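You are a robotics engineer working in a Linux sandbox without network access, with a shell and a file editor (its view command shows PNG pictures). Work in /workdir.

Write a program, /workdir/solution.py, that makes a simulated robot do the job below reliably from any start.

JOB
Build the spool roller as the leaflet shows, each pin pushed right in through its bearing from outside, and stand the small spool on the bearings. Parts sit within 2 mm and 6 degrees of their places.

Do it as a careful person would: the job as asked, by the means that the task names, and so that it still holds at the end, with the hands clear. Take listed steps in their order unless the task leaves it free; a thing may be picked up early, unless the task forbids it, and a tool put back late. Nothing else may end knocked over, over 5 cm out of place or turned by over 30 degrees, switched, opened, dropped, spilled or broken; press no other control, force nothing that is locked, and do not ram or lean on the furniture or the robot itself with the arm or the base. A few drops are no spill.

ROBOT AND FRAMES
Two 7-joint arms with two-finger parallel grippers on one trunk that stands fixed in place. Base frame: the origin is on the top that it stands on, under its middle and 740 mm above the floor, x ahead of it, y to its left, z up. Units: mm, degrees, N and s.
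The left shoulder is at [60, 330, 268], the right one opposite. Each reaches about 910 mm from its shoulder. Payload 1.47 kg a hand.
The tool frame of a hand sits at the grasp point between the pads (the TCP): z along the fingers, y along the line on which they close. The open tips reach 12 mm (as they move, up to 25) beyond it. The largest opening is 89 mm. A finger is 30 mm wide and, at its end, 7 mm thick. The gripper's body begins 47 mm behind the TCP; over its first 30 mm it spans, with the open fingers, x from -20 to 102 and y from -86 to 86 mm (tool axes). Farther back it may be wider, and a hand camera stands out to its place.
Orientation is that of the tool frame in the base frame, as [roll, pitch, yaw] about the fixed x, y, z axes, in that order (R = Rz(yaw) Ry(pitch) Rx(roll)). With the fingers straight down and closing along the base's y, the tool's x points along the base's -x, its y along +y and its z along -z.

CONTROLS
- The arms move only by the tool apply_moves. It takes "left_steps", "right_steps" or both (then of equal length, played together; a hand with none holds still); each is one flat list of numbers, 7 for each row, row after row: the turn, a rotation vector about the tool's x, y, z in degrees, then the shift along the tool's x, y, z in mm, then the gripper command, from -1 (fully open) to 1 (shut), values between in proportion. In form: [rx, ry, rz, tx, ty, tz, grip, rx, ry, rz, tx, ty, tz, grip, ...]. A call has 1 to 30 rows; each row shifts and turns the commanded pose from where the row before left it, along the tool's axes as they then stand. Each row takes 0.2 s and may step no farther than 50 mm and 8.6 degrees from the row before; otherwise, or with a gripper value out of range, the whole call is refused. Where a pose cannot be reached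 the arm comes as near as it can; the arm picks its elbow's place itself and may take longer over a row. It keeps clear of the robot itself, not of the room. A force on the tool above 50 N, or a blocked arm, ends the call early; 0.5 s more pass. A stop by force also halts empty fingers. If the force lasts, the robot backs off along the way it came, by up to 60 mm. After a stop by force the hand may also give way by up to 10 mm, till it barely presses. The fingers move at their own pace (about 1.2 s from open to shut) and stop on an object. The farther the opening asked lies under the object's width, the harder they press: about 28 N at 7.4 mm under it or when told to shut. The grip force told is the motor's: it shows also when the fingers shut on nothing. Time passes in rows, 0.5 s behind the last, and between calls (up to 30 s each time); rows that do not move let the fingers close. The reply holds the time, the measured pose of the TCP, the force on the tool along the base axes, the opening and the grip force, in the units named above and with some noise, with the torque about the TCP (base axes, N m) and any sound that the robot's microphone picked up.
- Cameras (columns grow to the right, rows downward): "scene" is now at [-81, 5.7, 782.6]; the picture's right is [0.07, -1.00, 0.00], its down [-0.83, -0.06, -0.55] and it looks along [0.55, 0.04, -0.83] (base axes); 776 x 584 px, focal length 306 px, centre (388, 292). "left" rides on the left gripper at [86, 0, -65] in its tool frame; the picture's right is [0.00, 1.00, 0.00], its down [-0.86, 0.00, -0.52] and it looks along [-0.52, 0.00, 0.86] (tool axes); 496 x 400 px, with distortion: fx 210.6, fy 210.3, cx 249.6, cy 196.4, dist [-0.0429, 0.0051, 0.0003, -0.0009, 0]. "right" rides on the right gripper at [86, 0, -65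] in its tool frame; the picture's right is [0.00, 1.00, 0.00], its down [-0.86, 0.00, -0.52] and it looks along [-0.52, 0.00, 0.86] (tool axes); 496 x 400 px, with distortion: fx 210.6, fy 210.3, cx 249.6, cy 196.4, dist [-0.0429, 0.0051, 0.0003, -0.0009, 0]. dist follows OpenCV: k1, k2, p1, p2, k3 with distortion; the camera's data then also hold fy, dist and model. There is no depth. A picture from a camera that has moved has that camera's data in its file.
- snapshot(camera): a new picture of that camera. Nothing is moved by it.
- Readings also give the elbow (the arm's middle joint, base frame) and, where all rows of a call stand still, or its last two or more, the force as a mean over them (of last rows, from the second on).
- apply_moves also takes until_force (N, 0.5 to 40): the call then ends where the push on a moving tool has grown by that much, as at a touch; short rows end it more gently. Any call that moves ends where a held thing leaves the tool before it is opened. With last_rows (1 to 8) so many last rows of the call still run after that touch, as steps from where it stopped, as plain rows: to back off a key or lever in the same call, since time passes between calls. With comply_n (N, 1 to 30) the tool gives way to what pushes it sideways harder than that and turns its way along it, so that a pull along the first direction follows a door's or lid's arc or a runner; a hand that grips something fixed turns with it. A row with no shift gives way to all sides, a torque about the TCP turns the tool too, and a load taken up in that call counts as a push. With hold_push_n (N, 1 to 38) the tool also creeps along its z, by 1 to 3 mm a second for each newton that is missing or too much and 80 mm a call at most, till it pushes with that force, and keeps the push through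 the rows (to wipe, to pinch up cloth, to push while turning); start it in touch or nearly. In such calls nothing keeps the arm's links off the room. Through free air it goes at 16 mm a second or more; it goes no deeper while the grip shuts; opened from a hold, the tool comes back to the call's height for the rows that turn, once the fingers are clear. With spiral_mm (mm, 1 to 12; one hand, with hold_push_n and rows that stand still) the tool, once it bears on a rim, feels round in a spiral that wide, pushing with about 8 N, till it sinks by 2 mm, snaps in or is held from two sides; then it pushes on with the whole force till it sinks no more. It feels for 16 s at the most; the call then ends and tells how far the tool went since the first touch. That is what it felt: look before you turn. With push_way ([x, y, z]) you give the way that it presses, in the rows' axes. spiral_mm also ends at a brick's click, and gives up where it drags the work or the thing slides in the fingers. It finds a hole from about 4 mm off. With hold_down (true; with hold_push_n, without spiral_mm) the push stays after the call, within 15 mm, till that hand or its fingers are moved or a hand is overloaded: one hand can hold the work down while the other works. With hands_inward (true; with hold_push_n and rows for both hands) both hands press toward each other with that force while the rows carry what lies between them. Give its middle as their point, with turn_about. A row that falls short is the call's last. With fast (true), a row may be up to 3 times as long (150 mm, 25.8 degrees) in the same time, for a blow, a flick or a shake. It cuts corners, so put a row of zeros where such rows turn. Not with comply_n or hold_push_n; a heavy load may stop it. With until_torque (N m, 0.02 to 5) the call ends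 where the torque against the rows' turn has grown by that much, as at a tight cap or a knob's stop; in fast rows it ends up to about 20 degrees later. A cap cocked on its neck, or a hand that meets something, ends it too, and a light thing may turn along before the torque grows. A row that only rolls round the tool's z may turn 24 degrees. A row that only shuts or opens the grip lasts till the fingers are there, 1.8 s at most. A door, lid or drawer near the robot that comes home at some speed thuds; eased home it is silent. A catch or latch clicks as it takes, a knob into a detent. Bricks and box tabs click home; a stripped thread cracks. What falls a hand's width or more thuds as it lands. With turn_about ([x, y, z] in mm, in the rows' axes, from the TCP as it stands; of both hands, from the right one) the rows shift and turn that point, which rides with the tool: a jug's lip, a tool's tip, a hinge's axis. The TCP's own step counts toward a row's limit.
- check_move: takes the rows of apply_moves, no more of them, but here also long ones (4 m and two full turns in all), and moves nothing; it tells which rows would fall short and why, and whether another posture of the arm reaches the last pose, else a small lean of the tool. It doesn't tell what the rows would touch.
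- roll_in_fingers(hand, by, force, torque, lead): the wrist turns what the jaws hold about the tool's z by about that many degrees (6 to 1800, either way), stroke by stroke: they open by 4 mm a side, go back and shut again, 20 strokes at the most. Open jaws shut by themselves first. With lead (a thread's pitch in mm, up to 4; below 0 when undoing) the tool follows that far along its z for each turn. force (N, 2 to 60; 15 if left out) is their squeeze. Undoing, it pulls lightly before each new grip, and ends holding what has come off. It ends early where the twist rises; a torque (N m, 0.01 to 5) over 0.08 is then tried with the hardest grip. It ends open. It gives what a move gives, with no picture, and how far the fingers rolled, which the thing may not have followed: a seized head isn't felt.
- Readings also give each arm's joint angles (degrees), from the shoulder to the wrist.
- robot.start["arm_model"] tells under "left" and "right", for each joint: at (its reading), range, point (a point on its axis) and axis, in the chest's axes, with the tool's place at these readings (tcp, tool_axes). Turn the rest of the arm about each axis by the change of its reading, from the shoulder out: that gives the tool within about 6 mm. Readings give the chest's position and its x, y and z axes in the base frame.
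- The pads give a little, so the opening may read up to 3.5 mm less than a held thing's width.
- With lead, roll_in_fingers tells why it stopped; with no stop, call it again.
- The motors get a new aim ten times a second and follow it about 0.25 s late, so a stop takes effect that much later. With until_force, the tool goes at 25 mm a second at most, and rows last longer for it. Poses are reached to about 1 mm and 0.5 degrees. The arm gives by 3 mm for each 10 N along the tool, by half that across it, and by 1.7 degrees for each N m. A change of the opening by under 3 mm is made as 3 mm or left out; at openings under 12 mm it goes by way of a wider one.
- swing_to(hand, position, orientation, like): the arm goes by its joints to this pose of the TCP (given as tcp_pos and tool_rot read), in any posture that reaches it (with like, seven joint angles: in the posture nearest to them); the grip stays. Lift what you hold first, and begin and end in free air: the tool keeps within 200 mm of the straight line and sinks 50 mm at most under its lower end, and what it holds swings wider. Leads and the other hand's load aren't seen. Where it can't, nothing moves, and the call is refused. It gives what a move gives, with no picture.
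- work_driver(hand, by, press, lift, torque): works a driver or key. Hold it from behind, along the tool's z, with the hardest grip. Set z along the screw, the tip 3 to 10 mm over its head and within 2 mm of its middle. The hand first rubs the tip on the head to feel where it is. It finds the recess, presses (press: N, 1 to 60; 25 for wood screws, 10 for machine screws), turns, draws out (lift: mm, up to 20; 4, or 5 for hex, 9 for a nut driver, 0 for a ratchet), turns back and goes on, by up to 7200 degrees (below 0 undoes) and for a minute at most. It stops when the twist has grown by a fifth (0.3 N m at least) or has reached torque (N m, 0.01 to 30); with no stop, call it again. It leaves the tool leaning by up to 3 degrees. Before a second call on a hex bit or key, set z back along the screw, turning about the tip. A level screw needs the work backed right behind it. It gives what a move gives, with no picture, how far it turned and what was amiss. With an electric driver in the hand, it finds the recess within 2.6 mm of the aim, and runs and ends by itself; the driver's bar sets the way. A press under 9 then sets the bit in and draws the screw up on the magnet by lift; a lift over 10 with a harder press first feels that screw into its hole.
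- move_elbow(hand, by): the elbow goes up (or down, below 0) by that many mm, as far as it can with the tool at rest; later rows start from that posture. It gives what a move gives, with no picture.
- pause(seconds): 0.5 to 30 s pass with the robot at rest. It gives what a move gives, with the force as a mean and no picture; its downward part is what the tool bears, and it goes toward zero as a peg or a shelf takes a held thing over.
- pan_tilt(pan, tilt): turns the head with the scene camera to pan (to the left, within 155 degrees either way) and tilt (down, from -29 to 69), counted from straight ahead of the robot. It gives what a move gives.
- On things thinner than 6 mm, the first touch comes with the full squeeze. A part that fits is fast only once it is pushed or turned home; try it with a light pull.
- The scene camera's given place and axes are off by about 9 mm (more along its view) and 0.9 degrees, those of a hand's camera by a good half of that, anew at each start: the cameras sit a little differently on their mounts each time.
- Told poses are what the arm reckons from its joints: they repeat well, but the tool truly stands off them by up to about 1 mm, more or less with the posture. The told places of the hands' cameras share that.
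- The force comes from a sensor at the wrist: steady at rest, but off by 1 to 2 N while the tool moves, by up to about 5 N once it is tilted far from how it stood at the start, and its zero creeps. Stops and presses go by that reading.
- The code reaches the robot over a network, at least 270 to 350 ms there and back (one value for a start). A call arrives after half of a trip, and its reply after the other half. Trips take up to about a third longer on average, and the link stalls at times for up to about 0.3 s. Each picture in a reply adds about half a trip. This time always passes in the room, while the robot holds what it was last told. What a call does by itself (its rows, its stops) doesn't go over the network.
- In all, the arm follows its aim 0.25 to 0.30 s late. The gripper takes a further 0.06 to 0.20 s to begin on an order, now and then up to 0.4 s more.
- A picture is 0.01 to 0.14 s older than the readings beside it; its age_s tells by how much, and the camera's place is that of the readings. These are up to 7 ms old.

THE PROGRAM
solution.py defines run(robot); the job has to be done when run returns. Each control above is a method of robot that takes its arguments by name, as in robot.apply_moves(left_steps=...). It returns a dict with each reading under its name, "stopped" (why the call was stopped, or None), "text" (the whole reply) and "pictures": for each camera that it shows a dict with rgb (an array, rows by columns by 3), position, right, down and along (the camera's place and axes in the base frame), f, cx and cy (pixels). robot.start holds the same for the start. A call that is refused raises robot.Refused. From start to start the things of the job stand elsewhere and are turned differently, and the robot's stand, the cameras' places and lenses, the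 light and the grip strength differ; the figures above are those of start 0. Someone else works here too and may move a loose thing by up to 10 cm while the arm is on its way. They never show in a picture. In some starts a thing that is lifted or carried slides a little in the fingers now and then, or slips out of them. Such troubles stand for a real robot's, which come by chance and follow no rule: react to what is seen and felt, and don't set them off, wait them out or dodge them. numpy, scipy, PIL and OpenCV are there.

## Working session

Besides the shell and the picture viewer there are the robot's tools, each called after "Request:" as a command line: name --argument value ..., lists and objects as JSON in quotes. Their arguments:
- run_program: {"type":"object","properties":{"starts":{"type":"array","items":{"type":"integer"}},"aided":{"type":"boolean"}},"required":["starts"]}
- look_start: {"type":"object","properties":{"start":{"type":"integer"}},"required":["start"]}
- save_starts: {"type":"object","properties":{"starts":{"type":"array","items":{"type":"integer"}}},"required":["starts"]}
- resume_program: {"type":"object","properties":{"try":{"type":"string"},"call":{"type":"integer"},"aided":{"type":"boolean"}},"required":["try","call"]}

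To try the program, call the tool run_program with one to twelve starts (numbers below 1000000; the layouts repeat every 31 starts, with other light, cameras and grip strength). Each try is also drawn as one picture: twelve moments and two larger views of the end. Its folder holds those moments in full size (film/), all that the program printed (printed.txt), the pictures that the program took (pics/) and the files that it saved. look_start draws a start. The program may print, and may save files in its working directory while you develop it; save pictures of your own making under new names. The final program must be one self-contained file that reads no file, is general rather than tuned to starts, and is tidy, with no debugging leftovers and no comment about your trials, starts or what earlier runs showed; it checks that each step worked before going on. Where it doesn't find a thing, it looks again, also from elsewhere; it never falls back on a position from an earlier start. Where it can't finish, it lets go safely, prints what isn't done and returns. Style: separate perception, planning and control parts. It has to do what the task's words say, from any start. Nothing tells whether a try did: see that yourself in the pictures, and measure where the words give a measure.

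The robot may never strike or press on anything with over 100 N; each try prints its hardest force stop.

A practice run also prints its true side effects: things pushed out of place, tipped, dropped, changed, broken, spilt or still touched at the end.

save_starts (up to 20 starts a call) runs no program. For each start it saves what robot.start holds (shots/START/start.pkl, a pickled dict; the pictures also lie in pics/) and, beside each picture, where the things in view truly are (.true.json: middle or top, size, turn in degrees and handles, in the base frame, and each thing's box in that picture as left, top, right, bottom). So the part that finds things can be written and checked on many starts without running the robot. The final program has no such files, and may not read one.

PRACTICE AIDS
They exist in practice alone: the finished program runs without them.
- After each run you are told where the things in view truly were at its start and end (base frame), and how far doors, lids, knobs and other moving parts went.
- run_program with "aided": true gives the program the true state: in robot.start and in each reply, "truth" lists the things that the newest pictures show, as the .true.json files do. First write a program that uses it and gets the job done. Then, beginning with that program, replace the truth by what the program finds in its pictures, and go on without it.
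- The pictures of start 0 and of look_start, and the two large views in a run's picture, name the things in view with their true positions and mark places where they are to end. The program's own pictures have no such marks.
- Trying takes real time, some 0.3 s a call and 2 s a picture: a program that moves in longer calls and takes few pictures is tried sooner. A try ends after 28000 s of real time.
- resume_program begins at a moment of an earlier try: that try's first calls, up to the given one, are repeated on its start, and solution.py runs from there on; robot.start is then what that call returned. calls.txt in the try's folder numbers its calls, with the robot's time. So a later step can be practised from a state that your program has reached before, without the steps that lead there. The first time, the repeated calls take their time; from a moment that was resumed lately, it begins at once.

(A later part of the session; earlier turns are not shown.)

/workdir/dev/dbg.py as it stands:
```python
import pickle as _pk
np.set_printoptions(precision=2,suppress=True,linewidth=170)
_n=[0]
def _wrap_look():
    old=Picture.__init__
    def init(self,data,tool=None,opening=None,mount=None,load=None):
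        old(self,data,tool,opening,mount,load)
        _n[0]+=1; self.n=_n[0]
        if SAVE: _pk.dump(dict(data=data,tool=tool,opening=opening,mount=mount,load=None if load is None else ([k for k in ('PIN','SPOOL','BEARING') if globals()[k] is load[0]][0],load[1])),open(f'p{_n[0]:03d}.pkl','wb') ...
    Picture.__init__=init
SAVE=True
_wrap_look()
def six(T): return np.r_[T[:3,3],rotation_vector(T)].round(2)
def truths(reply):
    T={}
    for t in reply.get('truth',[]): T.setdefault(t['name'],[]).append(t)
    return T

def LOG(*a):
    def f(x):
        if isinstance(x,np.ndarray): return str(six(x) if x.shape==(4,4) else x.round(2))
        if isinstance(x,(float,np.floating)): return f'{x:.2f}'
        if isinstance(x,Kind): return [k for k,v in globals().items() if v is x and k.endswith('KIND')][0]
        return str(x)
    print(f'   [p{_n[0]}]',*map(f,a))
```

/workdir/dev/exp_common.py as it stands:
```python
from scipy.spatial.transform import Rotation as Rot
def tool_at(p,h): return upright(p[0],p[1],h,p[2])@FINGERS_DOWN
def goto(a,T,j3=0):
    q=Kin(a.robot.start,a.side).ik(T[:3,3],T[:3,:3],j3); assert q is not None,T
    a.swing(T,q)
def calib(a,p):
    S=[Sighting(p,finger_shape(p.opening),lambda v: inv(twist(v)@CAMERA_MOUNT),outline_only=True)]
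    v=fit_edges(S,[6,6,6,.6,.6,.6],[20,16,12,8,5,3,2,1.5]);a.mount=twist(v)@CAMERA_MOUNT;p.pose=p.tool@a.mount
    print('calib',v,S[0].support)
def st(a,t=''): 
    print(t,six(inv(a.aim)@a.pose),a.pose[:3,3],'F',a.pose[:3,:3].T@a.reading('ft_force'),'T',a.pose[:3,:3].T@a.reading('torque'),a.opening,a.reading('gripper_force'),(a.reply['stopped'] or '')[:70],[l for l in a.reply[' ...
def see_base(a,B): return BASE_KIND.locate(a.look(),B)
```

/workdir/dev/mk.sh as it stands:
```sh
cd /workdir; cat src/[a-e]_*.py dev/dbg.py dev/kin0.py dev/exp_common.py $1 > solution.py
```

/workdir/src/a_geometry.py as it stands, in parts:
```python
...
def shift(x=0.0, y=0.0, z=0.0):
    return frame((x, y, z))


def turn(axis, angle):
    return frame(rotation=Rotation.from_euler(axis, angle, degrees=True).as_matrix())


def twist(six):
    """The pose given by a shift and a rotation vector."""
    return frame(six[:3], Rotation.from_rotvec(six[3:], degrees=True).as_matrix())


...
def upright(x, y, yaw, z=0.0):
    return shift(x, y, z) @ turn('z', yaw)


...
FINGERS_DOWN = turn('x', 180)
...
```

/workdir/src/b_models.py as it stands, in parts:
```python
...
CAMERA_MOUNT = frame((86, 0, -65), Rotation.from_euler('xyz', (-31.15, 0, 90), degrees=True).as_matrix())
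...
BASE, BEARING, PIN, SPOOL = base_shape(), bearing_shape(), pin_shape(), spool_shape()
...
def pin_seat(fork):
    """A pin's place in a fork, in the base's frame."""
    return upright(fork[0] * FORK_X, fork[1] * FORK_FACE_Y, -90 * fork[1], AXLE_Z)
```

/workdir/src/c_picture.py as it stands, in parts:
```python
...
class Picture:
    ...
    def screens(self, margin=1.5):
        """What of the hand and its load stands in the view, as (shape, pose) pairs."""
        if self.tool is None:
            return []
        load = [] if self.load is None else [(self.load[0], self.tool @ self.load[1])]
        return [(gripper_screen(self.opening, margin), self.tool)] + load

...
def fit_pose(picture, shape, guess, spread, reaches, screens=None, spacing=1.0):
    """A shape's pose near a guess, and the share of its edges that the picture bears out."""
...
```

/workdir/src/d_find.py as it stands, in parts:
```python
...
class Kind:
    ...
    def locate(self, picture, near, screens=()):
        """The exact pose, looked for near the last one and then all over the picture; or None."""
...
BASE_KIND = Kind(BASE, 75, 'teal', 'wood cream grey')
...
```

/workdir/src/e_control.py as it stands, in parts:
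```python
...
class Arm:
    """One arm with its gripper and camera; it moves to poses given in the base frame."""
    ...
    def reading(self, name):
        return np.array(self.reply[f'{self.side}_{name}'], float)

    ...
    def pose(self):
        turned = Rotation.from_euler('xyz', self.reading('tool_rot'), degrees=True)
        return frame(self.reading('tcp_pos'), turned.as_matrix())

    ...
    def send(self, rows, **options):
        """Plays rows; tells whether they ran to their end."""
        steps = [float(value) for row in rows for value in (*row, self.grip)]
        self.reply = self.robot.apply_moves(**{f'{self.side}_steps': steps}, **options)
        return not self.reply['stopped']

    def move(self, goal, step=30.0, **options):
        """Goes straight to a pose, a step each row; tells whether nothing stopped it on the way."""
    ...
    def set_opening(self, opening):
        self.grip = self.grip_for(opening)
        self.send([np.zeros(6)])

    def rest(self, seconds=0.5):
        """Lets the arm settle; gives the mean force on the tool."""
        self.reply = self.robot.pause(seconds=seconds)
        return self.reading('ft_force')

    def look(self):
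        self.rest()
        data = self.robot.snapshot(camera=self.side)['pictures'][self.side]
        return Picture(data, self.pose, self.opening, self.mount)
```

Request:
resume_program --try "015_start21" --call 176 --aided true

```text
start 21: the program ran to its end; ended at 278 s after 11 calls; force stops 0; side effects: sr base is still touched; sr pin0 is still touched; picture: runs/016_start21/film.png
truly, at the start (base frame, mm): roller base middle [513.0, -58.0, 22.0], turned 69.0 degrees; skate bearing middle [399.0, -402.0, 21.0], turned 92.0 degrees; axle pin middle [494.0, -399.0, 11.0], turned 92.0 degrees; skate bearing middle [397.0, -346.0, 21.0], turned 92.0 degrees; axle pin middle [492.0, -343.0, 11.0], turned 92.0 degrees; skate bearing middle [395.0, -290.0, 21.0], turned 92.0 degrees; axle pin middle [480.0, -287.0, 11.0], turned 92.0 degrees; skate bearing middle [393.0, -234.0, 21.0], turned 92.0 degrees; axle pin middle [478.0, -231.0, 11.0], turned 92.0 degrees; small spool middle [462.0, 244.0, 76.0], turned 111.0 degrees; leaflet middle [194.0, -47.0, 133.0], turned 96.0 degrees; roller parts tray middle [446.0, -317.0, 9.0], turned 92.0 degrees; small spool tray middle [462.0, 244.0, 8.0], turned 111.0 degrees
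truly, at the end (base frame, mm): roller base middle [534.0, -66.0, 42.0], turned 72.0 degrees; skate bearing middle [540.0, -110.0, 32.0], turned 76.0 degrees; axle pin middle [497.0, -96.0, 67.0], turned 75.0 degrees; skate bearing middle [509.0, -100.0, 59.0], turned 79.0 degrees; axle pin middle [492.0, -343.0, 11.0], turned 92.0 degrees; skate bearing middle [564.0, -34.0, 32.0], turned 76.0 degrees; axle pin middle [480.0, -287.0, 11.0], turned 92.0 degrees; skate bearing middle [533.0, -24.0, 57.0], turned 68.0 degrees; axle pin middle [478.0, -231.0, 11.0], turned 92.0 degrees; small spool middle [462.0, 244.0, 76.0], turned 111.0 degrees; roller parts tray middle [446.0, -317.0, 9.0], turned 92.0 degrees; leaflet middle [194.0, -47.0, 133.0], turned 96.0 degrees; small spool tray middle [462.0, 244.0, 8.0], turned 111.0 degrees
18 gap 11.4 [-44.19  44.95  20.8 ] [-40.92 -46.41  31.96] FR [-0.88 17.27  0.1 ] FL [  0.86 -16.23   0.8 ] None time_s: 252.2
21 gap 10.6 [-44.97  42.54  20.53] [-41.06 -48.1   32.8 ] FR [-0.74 19.74  0.2 ] FL [  1.13 -18.35   0.7 ] None time_s: 255.1
24 gap 10.2 [-45.08  40.23  20.4 ] [-41.8  -50.01  33.6 ] FR [-0.58 23.79  0.6 ] FL [  1.01 -20.59   0.6 ] None time_s: 258.0
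27 gap 9.8 [-45.89  37.86  19.9 ] [-42.36 -51.92  34.74] FR [-0.47 26.03  1.3 ] FL [  0.74 -23.63   1.  ] None time_s: 260.8
30 gap 9.6 [-46.19  36.21  19.57] [-42.59 -53.42  35.27] FR [-0.09 29.73  3.2 ] FL [  1.17 -25.28   0.7 ] None time_s: 263.6
33 gap 9.0 [-46.68  33.46  19.93] [-42.69 -55.55  35.97] FR [-0.48 32.23  2.8 ] FL [  1.27 -28.19   0.6 ] None time_s: 266.5
36 gap 7.9 [-47.34  30.1   20.1 ] [-43.31 -57.83  36.88] FR [ 0.69 36.71  5.4 ] FL [  1.6  -31.13   0.7 ] None time_s: 269.4
38 gap 7.4 [-48.02  28.45  19.97] [-43.35 -58.93  37.55] FR [-0.58 36.4   4.2 ] FL [  1.46 -32.65   1.2 ] None time_s: 272.3
38 gap 6.9 [-48.03  27.51  20.07] [-43.42 -59.4   37.81] FR [-0.44 37.6   4.8 ] FL [  1.77 -33.28   1.3 ] None time_s: 275.1
```

```bash
cd /workdir && cat > dev/e7.py <<'E'
def run(robot):
    T=truths(robot.start);L=Arm(robot,'left');R=Arm(robot,'right')
    goto(L,tool_at([380,450,350],20))
    b=T['roller base'][0];B=upright(*b['centre'][:2],b['yaw'])
    goto(R,tool_at([*b['centre'][:2],110],b['yaw']-90))
    calib(R,R.look()); B=see_base(R,B)
    P=upright(494,-399,2,11.5)@shift(-5);fork=(-1,1)
    R.set_opening(30)
    H=shift(-17,0,19.4)@FINGERS_DOWN
    goto(R,shift(z=70)@P@H);R.move(shift(z=22)@P@H)
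    p=R.look();P,s=fit_pose(p,PIN,P,[3,3,.3,0,0,3],[6,4,3,2,1.5],spacing=.7);print('pin',p.n,six(P),s)
    R.move(P@H,step=5,until_force=5);R.set_opening(0)
    R.move(shift(z=70)@R.aim,step=12)
    S=B@pin_seat(fork)
    goto(R,shift(z=60)@S@shift(-30)@H)
    R.move(S@shift(-30)@H,step=10)
    for d in (-20,-14,-11,-8,-5,-2,1):
        p=R.look();B=BASE_KIND.locate(p,B);S=B@pin_seat(fork)
        Q,s=fit_pose(p,PIN,p.tool@inv(H),[2,.5,2,0,5,1],[5,3,2,1.5],screens=p.screens(.3)+[(BASE,B)],spacing=.7)
        print('pin in seat',six(inv(S)@Q),round(s,2),'nominal',six(inv(S)@p.tool@inv(H)))
        e=R.aim[:3,3]-R.pose[:3,3]
        R.move(shift(*e)@S@shift(d)@H,step=3);R.rest();st(R,d)
    p=R.look();B=BASE_KIND.locate(p,B);S=B@pin_seat(fork);print('nominal',six(inv(S)@p.tool@inv(H)))
    R.set_opening(25);R.move(shift(z=40)@R.aim);R.look()
E
sh dev/mk.sh dev/e7.py
```

```text
(no output)
```

Request:
run_program --starts '[21]' --aided true

```text
start 21: the program ran to its end; ended at 70 s after 50 calls; force stops 0; side effects: none; picture: runs/017_start21/film.png
truly, at the start (base frame, mm): roller base middle [513.0, -58.0, 22.0], turned 69.0 degrees; skate bearing middle [399.0, -402.0, 21.0], turned 92.0 degrees; axle pin middle [494.0, -399.0, 11.0], turned 92.0 degrees; skate bearing middle [397.0, -346.0, 21.0], turned 92.0 degrees; axle pin middle [492.0, -343.0, 11.0], turned 92.0 degrees; skate bearing middle [395.0, -290.0, 21.0], turned 92.0 degrees; axle pin middle [480.0, -287.0, 11.0], turned 92.0 degrees; skate bearing middle [393.0, -234.0, 21.0], turned 92.0 degrees; axle pin middle [478.0, -231.0, 11.0], turned 92.0 degrees; small spool middle [462.0, 244.0, 76.0], turned 111.0 degrees; leaflet middle [194.0, -47.0, 133.0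], turned 96.0 degrees; roller parts tray middle [446.0, -317.0, 9.0], turned 92.0 degrees; small spool tray middle [462.0, 244.0, 8.0], turned 111.0 degrees
truly, at the end (base frame, mm): roller base middle [544.0, -59.0, 22.0], turned 83.0 degrees; skate bearing middle [399.0, -402.0, 21.0], turned 92.0 degrees; axle pin middle [510.0, -95.0, 26.0], turned 83.0 degrees; skate bearing middle [397.0, -346.0, 21.0], turned 92.0 degrees; axle pin middle [492.0, -343.0, 11.0], turned 92.0 degrees; skate bearing middle [395.0, -290.0, 21.0], turned 92.0 degrees; axle pin middle [480.0, -287.0, 11.0], turned 92.0 degrees; skate bearing middle [393.0, -234.0, 21.0], turned 92.0 degrees; axle pin middle [478.0, -231.0, 11.0], turned 92.0 degrees; small spool middle [462.0, 244.0, 76.0], turned 111.0 degrees; roller parts tray middle [446.0, -317.0, 9.0], turned 92.0 degrees; leaflet middle [194.0, -47.0, 133.0], turned 96.0 degrees; small spool tray middle [462.0, 244.0, 8.0], turned 111.0 degrees
calib [ 6.41 -4.64 -0.17  0.2  -0.12  0.43] 0.9321266968325792
   [p2] BASE_KIND 0.79 0.99 [512.76 -57.66   0.14  -0.08  -0.05  69.34]
pin 3 [ 488.2  -399.14   11.14    0.      0.      2.27] 0.8857142857142857
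   [p4] BASE_KIND 0.77 0.99 [512.72 -57.74   0.39   0.13   0.02  69.28]
pin in seat [-29.4   -0.22  -1.19   0.14   0.46   1.13] 0.77 nominal [-30.    -0.13  -0.7    0.15  -0.42   0.22]
-20 [ 0.25 -0.2   0.53 -0.05  0.12 -0.02] [433.6 -70.1  45.7] F [-0.02  0.22  0.7 ] T [-0.02 -0.05  0.01] 14.8 28.1  []
   [p5] BASE_KIND 0.76 0.95 [515.02 -57.77   0.38   0.18   0.09  70.11]
pin in seat [-22.48   0.37  -1.38  -0.01   1.72   0.04] 0.85 nominal [-22.46   0.48  -0.24  -0.03  -0.19  -0.81]
-14 [-0.43  0.17  0.4  -0.03  0.09  0.01] [440.6 -73.8  46.1] F [-0.3   0.64  0.7 ] T [ 0.04 -0.01  0.02] 14.8 28.0  []
   [p6] BASE_KIND 0.76 0.95 [521.08 -58.61   0.36   0.23   0.1   73.25]
pin in seat [-22.39   1.23  -0.53  -0.01   1.46  -2.18] 0.81 nominal [-22.85   1.35   0.13  -0.05  -0.13  -3.15]
-11 [ 0.03 -0.02  0.35 -0.06 -0.07  0.15] [451.8 -79.4  46. ] F [-0.23  0.28  0.2 ] T [0.03 0.01 0.01] 14.8 27.6  []
   [p7] BASE_KIND 0.77 0.95 [530.6  -58.96   0.19   0.24   0.08  77.37]
pin in seat [-22.36   1.55  -0.54   0.01   1.95  -3.34] 0.83 nominal [-22.7    1.71   0.17  -0.06   0.08  -4.27]
-8 [-0.11 -0.61  0.11 -0.08  0.02 -0.03] [465.4 -84.9  46. ] F [0.41 0.01 0.7 ] T [ 0.04 -0.07  0.01] 14.8 28.3  []
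   [p8] BASE_KIND 0.79 0.96 [536.39 -58.36   0.5    0.52   0.37  79.81]
pin in seat [-15.54   0.5   -1.46   0.01   1.62  -1.81] 0.84 nominal [-15.52   0.64  -0.42  -0.03  -0.39  -2.42]
-5 [-0.25 -0.21  0.33 -0.05  0.29 -0.18] [475.4 -88.5  46.2] F [ 0.07 -0.21  0.9 ] T [ 0.01 -0.01  0.01] 14.8 28.0  []
   [p9] BASE_KIND 0.77 0.96 [539.31 -58.31   0.68   0.49   0.31  81.35]
pin in seat [-6.28  0.17  1.15 -0.07  0.02 -1.04] 0.95 nominal [-8.99  0.18 -0.3  -0.07 -0.23 -1.35]
-2 [-0.03 -0.2   0.53 -0.08  0.13 -0.05] [482.5 -90.2  46.3] F [ 0.05 -0.41  1.1 ] T [-0.02  0.    0.  ] 14.8 28.0  []
   [p10] BASE_KIND 0.80 0.96 [541.47 -58.26   0.75   0.54   0.4   82.34]
pin in seat [-1.87  0.16  1.28 -0.04  0.2  -0.6 ] 0.93 nominal [-4.59  0.12 -0.23 -0.04 -0.21 -0.94]
1 [-0.12  0.24  0.37 -0.15  0.11  0.24] [487.9 -91.8  46.7] F [-0.12  0.52  0.9 ] T [ 0.02 -0.03 -0.  ] 14.8 27.8  []
   [p11] BASE_KIND 0.83 0.97 [543.78 -58.53   1.     0.6    0.49  83.58]
nominal [-2.31  0.27 -0.26 -0.12 -0.21 -1.38]
```

```bash
cd /workdir && cat > dev/e8.py <<'E'
def run(robot):
    R=Arm(robot,'right');R.mount=twist(np.array([6.39,-4.65,-0.15,0.21,-0.12,0.43]))@CAMERA_MOUNT;R.grip=1
    L=Arm(robot,'left');H=shift(-17,0,19.4)@FINGERS_DOWN;fork=(-1,1)
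    B=BASE_KIND.locate(R.look(),upright(513,-58,69))
    L.set_opening(19)
    def at(z): return B@shift(36,0,z)@turn('y',25)@FINGERS_DOWN@shift(-15,0,-25.8)
    goto(L,at(80));L.move(at(38),step=8,until_force=4);st(L,'Ldown')
    L.send([np.zeros(6)]*10,hold_push_n=30,push_way=list(map(float,L.pose[:3,:3].T@[0,0,-1])),hold_down=True);st(L,'Lpress')
    B=BASE_KIND.locate(R.look(),B);S=B@pin_seat(fork);f0=R.rest(1)
    def log(t):
        f=R.rest(.8)-f0;print(t,six(inv(S)@R.pose@inv(H)),'F',S[:3,:3].T@f,'T',S[:3,:3].T@R.reading('torque'),R.reply['stopped']);return norm(f)
    log('start')
    e=R.aim[:3,3]-R.pose[:3,3]
    for d in (-26,-23,-20,-17,-15,-13,-11,-9,-7,-5,-3,-1,1,3,5):
        R.move(shift(*e)@S@shift(d)@H,step=3)
        if log(d)>12: break
    B=BASE_KIND.locate(R.look(),B)
E
sh dev/mk.sh dev/e8.py
```

```text
(no output)
```

Request:
resume_program --try "010_start21" --call 106 --aided true

```text
start 21: the program ran to its end; ended at 219 s after 42 calls; force stops 1, the hardest at 50 N; side effects: sr base is still touched; sr pin0 is still touched; picture: runs/018_start21/film.png
truly, at the start (base frame, mm): roller base middle [513.0, -58.0, 22.0], turned 69.0 degrees; skate bearing middle [399.0, -402.0, 21.0], turned 92.0 degrees; axle pin middle [494.0, -399.0, 11.0], turned 92.0 degrees; skate bearing middle [397.0, -346.0, 21.0], turned 92.0 degrees; axle pin middle [492.0, -343.0, 11.0], turned 92.0 degrees; skate bearing middle [395.0, -290.0, 21.0], turned 92.0 degrees; axle pin middle [480.0, -287.0, 11.0], turned 92.0 degrees; skate bearing middle [393.0, -234.0, 21.0], turned 92.0 degrees; axle pin middle [478.0, -231.0, 11.0], turned 92.0 degrees; small spool middle [462.0, 244.0, 76.0], turned 111.0 degrees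; leaflet middle [194.0, -47.0, 133.0], turned 96.0 degrees; roller parts tray middle [446.0, -317.0, 9.0], turned 92.0 degrees; small spool tray middle [462.0, 244.0, 8.0], turned 111.0 degrees
truly, at the end (base frame, mm): roller base middle [528.0, -62.0, 22.0], turned 73.0 degrees; skate bearing middle [535.0, -106.0, 25.0], turned 73.0 degrees; axle pin middle [478.0, -88.0, 26.0], turned 68.0 degrees; skate bearing middle [496.0, -95.0, 26.0], turned 73.0 degrees; axle pin middle [492.0, -343.0, 11.0], turned 92.0 degrees; skate bearing middle [559.0, -30.0, 25.0], turned 73.0 degrees; axle pin middle [480.0, -287.0, 11.0], turned 92.0 degrees; skate bearing middle [519.0, -18.0, 25.0], turned 73.0 degrees; axle pin middle [478.0, -231.0, 11.0], turned 92.0 degrees; small spool middle [462.0, 244.0, 76.0], turned 111.0 degrees; roller parts tray middle [446.0, -317.0, 9.0], turned 92.0 degrees; leaflet middle [194.0, -47.0, 133.0], turned 96.0 degrees; small spool tray middle [462.0, 244.0, 8.0], turned 111.0 degrees
   [p1] BASE_KIND 0.72 0.93 [513.18 -57.58   0.33   0.26   0.    69.19]
Ldown [-0.15 -0.09  0.32  0.07 -0.24 -0.01] [525.  -26.9  67.9] F [ 0.47 -0.29 -0.77] T [-0.04 -0.06  0.01] 19.2 0.1  []
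Lpress [ 3.97 10.97 15.79 -1.86  0.05  0.99] [534.3 -33.4  52.1] F [-0.47 -2.19 -2.51] T [-0.05  0.02 -0.02] 20.7 0.0 stopped in row 10 (left hand): the force on the tool passed its limit  []
   [p2] BASE_KIND 0.62 0.92 [515.61 -58.42   0.41   0.04  -0.12  68.13]
start [-31.46  -2.84  -0.66  -0.21  -0.07   0.97] F [-0.06 -0.13  0.2 ] T [-0.01  0.03 -0.01] None
-26 [-26.63  -0.15   0.23  -0.22  -0.07  -0.13] F [-0.07 -0.35  0.1 ] T [ 0.03  0.   -0.01] None
-23 [-23.31  -0.11   0.33  -0.22  -0.07  -0.13] F [-0.24 -0.2   0.2 ] T [ 0.   -0.01 -0.02] None
-20 [-19.95  -0.16  -0.07  -0.22  -0.07  -0.13] F [-0.19 -0.07  0.1 ] T [-0.01  0.01 -0.01] None
-17 [-17.63  -0.31  -0.17  -0.22  -0.07  -0.13] F [-0.32 -0.56 -0.1 ] T [ 0.06 -0.01 -0.02] None
-15 [-15.29  -0.2   -0.07  -0.22  -0.07  -0.03] F [-0.06 -0.13  0.2 ] T [ 0.01  0.02 -0.  ] None
-13 [-13.45   0.26  -0.28  -0.32  -0.07  -0.13] F [-0.07 -0.89  0.3 ] T [-0.01 -0.   -0.04] None
-11 [-11.39  -0.28  -0.28  -0.22  -0.07  -0.13] F [-0.39 -0.37  0.1 ] T [ 0.02 -0.03 -0.01] None
-9 [-9.05 -0.18 -0.18 -0.22 -0.07 -0.03] F [-0.04  0.09 -0.1 ] T [ 0.    0.02 -0.  ] None
-7 [-7.43 -0.27 -0.41 -0.22  0.03 -0.03] F [-1.23  0.37  0.5 ] T [ 0.03  0.08 -0.  ] None
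-5 [-5.79 -0.58 -0.71 -0.22  0.03 -0.03] F [-2.62 -0.73  0.2 ] T [ 0.03  0.   -0.02] None
-3 [-3.83 -0.72 -0.21 -0.32  0.03 -0.13] F [-2.71 -1.84  0.31] T [ 0.05  0.02 -0.03] None
-1 [-1.97 -0.54 -0.21 -0.42  0.03 -0.13] F [-3.45 -2.14  1.41] T [-0.06 -0.   -0.05] None
1 [ 0.07 -0.8  -0.31 -0.42  0.03 -0.13] F [-3.21 -2.47  0.91] T [-0.01  0.02 -0.07] None
3 [ 1.97 -0.65 -0.41 -0.32  0.03 -0.13] F [-3.04 -2.08  0.81] T [-0.01  0.03 -0.05] None
5 [ 3.46 -0.69 -0.54 -0.42  0.13 -0.03] F [-4.28 -3.55  1.81] T [0.02 0.03 0.01] None
   [p3] BASE_KIND 0.66 0.90 [527.31 -61.43   0.08   0.19   0.03  72.85]
```

```bash
cd /workdir && ls . dev src runs && cat src/a_geometry.py src/b_models.py
```

```text
.:
dev
pics
runs
shots
solution.py
src
start0
tab.py

dev:
crop.py
dbg.py
e1.py
e2.py
e3.py
e4.py
e5.py
e6.py
e7.py
e8.py
exp_common.py
f1.py
f2.py
f3.py
fit0.py
kin0.py
lib0.py
mk.sh
mont.py
t1.py
t2.py
t3.py
view.py
x1.pkl
x2.pkl

runs:
002_start1
004_start2
005_start21
006_start21
007_start21
008_start21
009_start21
010_start21
011_start21
013_start21
014_start21
015_start21
016_start21
017_start21
018_start21

src:
a_geometry.py
b_models.py
c_picture.py
d_find.py
e_control.py
"""Builds the spool roller: four bearings into the forks, four pins through them, the spool on top.

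Parts of this file: geometry, part models, perception, planning, control, the job.
Lengths are mm, angles degrees, forces N; a pose is a 4 x 4 matrix in the robot's base frame.
"""
import itertools
from functools import cached_property

import cv2
import numpy as np
from numpy.linalg import inv, norm
from scipy.spatial.transform import Rotation


# ======================================================================================
# Geometry
# ======================================================================================

def frame(position=(0, 0, 0), rotation=None):
    pose = np.eye(4)
    pose[:3, 3] = position
    if rotation is not None:
        pose[:3, :3] = rotation
    return pose


def shift(x=0.0, y=0.0, z=0.0):
    return frame((x, y, z))


def turn(axis, angle):
    return frame(rotation=Rotation.from_euler(axis, angle, degrees=True).as_matrix())


def twist(six):
    """The pose given by a shift and a rotation vector."""
    return frame(six[:3], Rotation.from_rotvec(six[3:], degrees=True).as_matrix())


def rotation_vector(pose):
    return Rotation.from_matrix(pose[:3, :3]).as_rotvec(degrees=True)


def upright(x, y, yaw, z=0.0):
    return shift(x, y, z) @ turn('z', yaw)


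def heading(pose):
    return float(np.degrees(np.arctan2(pose[1, 0], pose[0, 0])))


def wrap(angle, period=360.0):
    return (angle + period / 2) % period - period / 2


def moved(pose, points):
    return np.asarray(points, float) @ pose[:3, :3].T + pose[:3, 3]


def apart(a, b):
    """How far two poses stand from each other."""
    return float(norm(a[:3, 3] - b[:3, 3]))


def unit(vectors):
    return vectors / np.maximum(norm(vectors, axis=-1, keepdims=True), 1e-9)


FINGERS_DOWN = turn('x', 180)


class Shape:
    """A union of convex solids, with the edges by which it is recognised in a picture."""

    def __init__(self):
        self.normals, self.offsets, self.first_plane = np.zeros((0, 3)), np.zeros(0), []
        self.edges, self.corners = np.zeros((0, 4, 3)), []

    def loft(self, a, b, edges='abs'):
        """Adds the solid between two rings; edges picks those of ring a, ring b and the sides."""
        middle = (a.mean(0) + b.mean(0)) / 2
        next_a, next_b = np.roll(a, -1, 0), np.roll(b, -1, 0)

        def outward(normal, point):
            return unit(normal) * np.sign(((point - middle) * normal).sum(-1, keepdims=True))

        sides = outward(np.cross(next_b - a, b - next_a), (a + b) / 2)
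        cap_a = outward(np.cross(a - a.mean(0), next_a - a.mean(0)).sum(0), a[0])
        cap_b = outward(np.cross(b - b.mean(0), next_b - b.mean(0)).sum(0), b[0])
        self.first_plane.append(len(self.normals))
        self.normals = np.vstack([self.normals, cap_a, cap_b, sides])
        self.offsets = np.r_[self.offsets, cap_a @ a[0], cap_b @ b[0], (sides * a).sum(1)]
        self.corners.append(np.vstack([a, b]))
        kinds = {'a': (a, next_a, cap_a, sides), 'b': (b, next_b, cap_b, sides),
                 's': (a, b, np.roll(sides, 1, 0), sides)}
        for kind in edges:
            self.edges = np.vstack([self.edges, np.stack(np.broadcast_arrays(*kinds[kind]), 1)])
        return self

    def prism(self, outline, axis, start, end, edges='abs', mirror=(1, 1, 1)):
        return self.loft(ring(outline, axis, start) * mirror, ring(outline, axis, end) * mirror, edges)

    def box(self, xs, ys, zs, edges='abs'):
        return self.prism(rectangle(xs, ys), 2, zs[0], zs[1], edges)

    def mark(self, loop, normal):
        """Adds a closed line on a face, such as the rim of a hole."""
        line = np.broadcast_arrays(loop, np.roll(loop, -1, 0), np.array(normal, float), np.zeros(3))
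        self.edges = np.vstack([self.edges, np.stack(line, 1)])
        return self

    def hides(self, eye, points):
        """Which points the shape hides from the eye."""
        rate = (points - eye) @ self.normals.T
        reach = (self.offsets - 0.12 - self.normals @ eye) / np.where(abs(rate) < 1e-9, 1e-9, rate)
        enter = np.maximum.reduceat(np.where(rate < 0, reach, -1e9), self.first_plane, axis=1)
        leave = np.minimum.reduceat(np.where(rate >= 0, reach, 1e9), self.first_plane, axis=1)
        return ((enter < leave) & (enter < 1) & (leave > 0)).any(1)

    def edge_points(self, eye, spacing, outline_only=False):
        """Points on the edges that the eye sees, and the edges' directions there."""
        a, b, face0, face1 = self.edges.transpose(1, 0, 2)
        front0, front1 = ((eye - a) * face0).sum(1) > 0, ((eye - a) * face1).sum(1) > 0
        crease = front0 & front1 & ((face0 * face1).sum(1) < 0.8)
        used = np.flatnonzero((front0 != front1) | crease)
        counts = np.maximum(1, np.round(norm(b - a, axis=1)[used] / spacing)).astype(int)
        index = np.repeat(used, counts)
        share = np.concatenate([[]] + [(np.arange(n) + 0.5) / n for n in counts])
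        points = a[index] + share[:, None] * (b - a)[index]
        outward = (face0 + face1)[index]
        if outline_only:
            sight = unit(points - eye)
            aside = unit(outward - sight * (outward * sight).sum(1, keepdims=True))
            seen = ~self.hides(eye, eye + 3 * (points + 0.5 * aside - eye))
        else:
            seen = ~self.hides(eye, points + 0.25 * outward)
        return points[seen], unit(b - a)[index][seen]


def arc(x, y, radius, start, end, count):
    angles = np.radians(np.linspace(start, end, count))
    return list(zip(x + radius * np.cos(angles), y + radius * np.sin(angles)))


def circle(x, y, radius, count, phase=0.0):
    return arc(x, y, radius, phase, phase + 360 - 360 / count, count)


def rectangle(xs, ys):
    return [(xs[0], ys[0]), (xs[1], ys[0]), (xs[1], ys[1]), (xs[0], ys[1])]


def ring(outline, axis, level):
    """A flat outline set at a level along an axis."""
    return np.insert(np.array(outline, float), axis, level, axis=1)


# ======================================================================================
# Part models
# ======================================================================================
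# Roller base: origin on the table under its middle, x along its length, y along the pins.
FORK_X, SLOT_Y, FORK_FACE_Y = 40.0, 21.0, 33.0
CHEEK_TOP, AXLE_Z, TAB_TOP = 33.8, 26.0, 44.0
FORKS = list(itertools.product((-1, 1), (-1, 1)))
# Bearing: origin in its middle, y along its axis.
BEARING_RADIUS, BEARING_WIDTH, BEARING_REST_Z = 11.0, 7.0, 21.0
# Pin: origin on its axis where head and shaft meet, x toward the tip.
HEAD_LENGTH, HEAD_WIDTH, SHAFT_LENGTH, PIN_REST_Z = 14.0, 15.0, 24.0, 11.5
# Spool: origin in its middle, y along its axis.
SPOOL_RADIUS, SPOOL_WIDTH, SPOOL_REST_Z = 70.0, 46.0, 75.5
SPOOL_SEATED_Z = AXLE_Z + np.sqrt((SPOOL_RADIUS + BEARING_RADIUS) ** 2 - FORK_X ** 2)
# Parts tray: origin on the table under its middle, x along the rows, y toward the bearings' pockets.
TRAY_FLOOR, TRAY_RIM = 4.0, 9.0
POCKETS = [shift(x, 50, BEARING_REST_Z) for x in (84, 28, -28, -84)]
# Gripper, in the tool frame.
FULL_OPENING, FINGER_HALF_WIDTH = 89.0, 15.0
CAMERA_MOUNT = frame((86, 0, -65), Rotation.from_euler('xyz', (-31.15, 0, 90), degrees=True).as_matrix())


def base_shape():
    plate = [point for k, (sx, sy) in enumerate(((1, 1), (-1, 1), (-1, -1), (1, -1)))
             for point in arc(sx * 62.8, sy * 30.8, 12.2, 90 * k, 90 * k + 90, 6)]
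    shape = Shape().prism(plate, 2, 6.2, 7.0, 'b')
    cheek = ([(27.2, 7), (52.85, 7)] + arc(48.85, CHEEK_TOP - 4, 4, 0, 90, 5)
             + arc(31.2, CHEEK_TOP - 4, 4, 90, 180, 5))
    for sx, sy in FORKS:
        mirror = (sx, sy, 1)
        shape.prism(cheek, 1, 9, 17, mirror=mirror).prism(cheek, 1, 25.1, 32.9, mirror=mirror)
        shape.prism(rectangle((27.2, 52.85), (7, 22.9)), 1, 16.5, 25.6, 's', mirror)
    tab = [(24.6, 7), (31.05, 7), (31.05, TAB_TOP), (28.8, TAB_TOP), (24.6, 36.2)]
    for sy in (-1, 1):
        shape.prism(tab, 0, -12, 12, mirror=(1, sy, 1))
    return shape


def bearing_shape():
    shape = Shape().prism(circle(0, 0, BEARING_RADIUS, 32), 1, -BEARING_WIDTH / 2, BEARING_WIDTH / 2)
    for side, seal_rim in itertools.product((-1, 1), (5.4, 9.6)):
        shape.mark(ring(circle(0, 0, seal_rim, 24), 1, side * BEARING_WIDTH / 2), (0, side, 0))
    return shape


def pin_shape():
    shaft = circle(0, 0, 3.8, 24)
    shape = Shape().prism(circle(0, 0, 8.0, 8, 22.5), 0, 0.2 - HEAD_LENGTH, 0)
    shape.prism(shaft, 0, -0.5, SHAFT_LENGTH - 2.35, 'bs')
    return shape.loft(ring(shaft, 0, SHAFT_LENGTH - 2.35), ring(circle(0, 0, 2, 24), 0, SHAFT_LENGTH), 'bs')


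def spool_shape():
    shape = Shape().prism(circle(0, 0, 58.4, 48), 1, -18.7, 18.7)
    for side in (-1, 1):
        shape.prism(circle(0, 0, SPOOL_RADIUS, 60), 1, side * 19, side * SPOOL_WIDTH / 2)
    return shape


def tray_shape():
    shape = Shape().box((-130, 130), (-100, 100), (0, TRAY_FLOOR), '')
    for side in (-1, 1):
        shape.box((-130, 130), (side * 96, side * 100), (0, TRAY_RIM), 'ab')
        shape.box((side * 126, side * 130), (-100, 100), (0, TRAY_RIM), 'ab')
    return shape.mark(ring(rectangle((-125.8, 125.8), (-95.8, 95.8)), 2, TRAY_FLOOR), (0, 0, 1))


def leaflet_shape():
    shape = Shape().prism([(-96.5, 0), (-92, 0), (55, 263), (52, 265)], 0, -210, 210)
    shape.box((-210, 210), (-94, 96.5), (0, 2), 'b')
    for x in (-140, 140):
        shape.prism([(-93, 0), (96, 0), (15, 235)], 0, x - 1, x + 1, '')
    return shape


def tip_reach(opening):
    """How far the finger tips reach beyond the TCP; they swing on links as they open."""
    return -31.3 + float(np.sqrt(54.85 ** 2 - (opening / 2 - 8.9) ** 2))


def finger_shape(opening):
    inner, tip, shape = opening / 2 + 0.2, tip_reach(opening), Shape()
    for side in (-1, 1):
        shape.box((-14.75, 14.75), (side * inner, side * (inner + 7)), (tip - 32, tip), 'bs')
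        shape.box((-7.8, 7.8), (side * (inner + 6), side * (inner + 13.6)), (tip - 32, tip - 10.4), 'bs')
    return shape


def gripper_screen(opening, margin):
    """All of the gripper that stands in its own camera's view, grown by a margin."""
    inner, tip, shape = opening / 2 - margin, tip_reach(opening) + margin, Shape()
    for side in (-1, 1):
        shape.box((-15 - margin, 15 + margin), (side * inner, side * (inner + 7 + 2 * margin)), (-60, tip))
        shape.box((-8 - margin, 8 + margin), (side * inner, side * (inner + 14 + 2 * margin)), (-60, tip - 10))
    links = [(side * (inner + out), z) for side, order in ((1, 1), (-1, -1))
             for out, z in ((20, tip - 38), (50, -44), (50, -62))[::order]]
    return shape.prism(links, 0, -16, 16).box((-40, 40), (-52, 52), (-62, -43))


BASE, BEARING, PIN, SPOOL = base_shape(), bearing_shape(), pin_shape(), spool_shape()
TRAY, LEAFLET = tray_shape(), leaflet_shape()


def bearing_seat(fork):
    """A bearing's place in a fork, in the base's frame."""
    return shift(fork[0] * FORK_X, fork[1] * SLOT_Y, AXLE_Z)


def pin_seat(fork):
    """A pin's place in a fork, in the base's frame."""
    return upright(fork[0] * FORK_X, fork[1] * FORK_FACE_Y, -90 * fork[1], AXLE_Z)
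```

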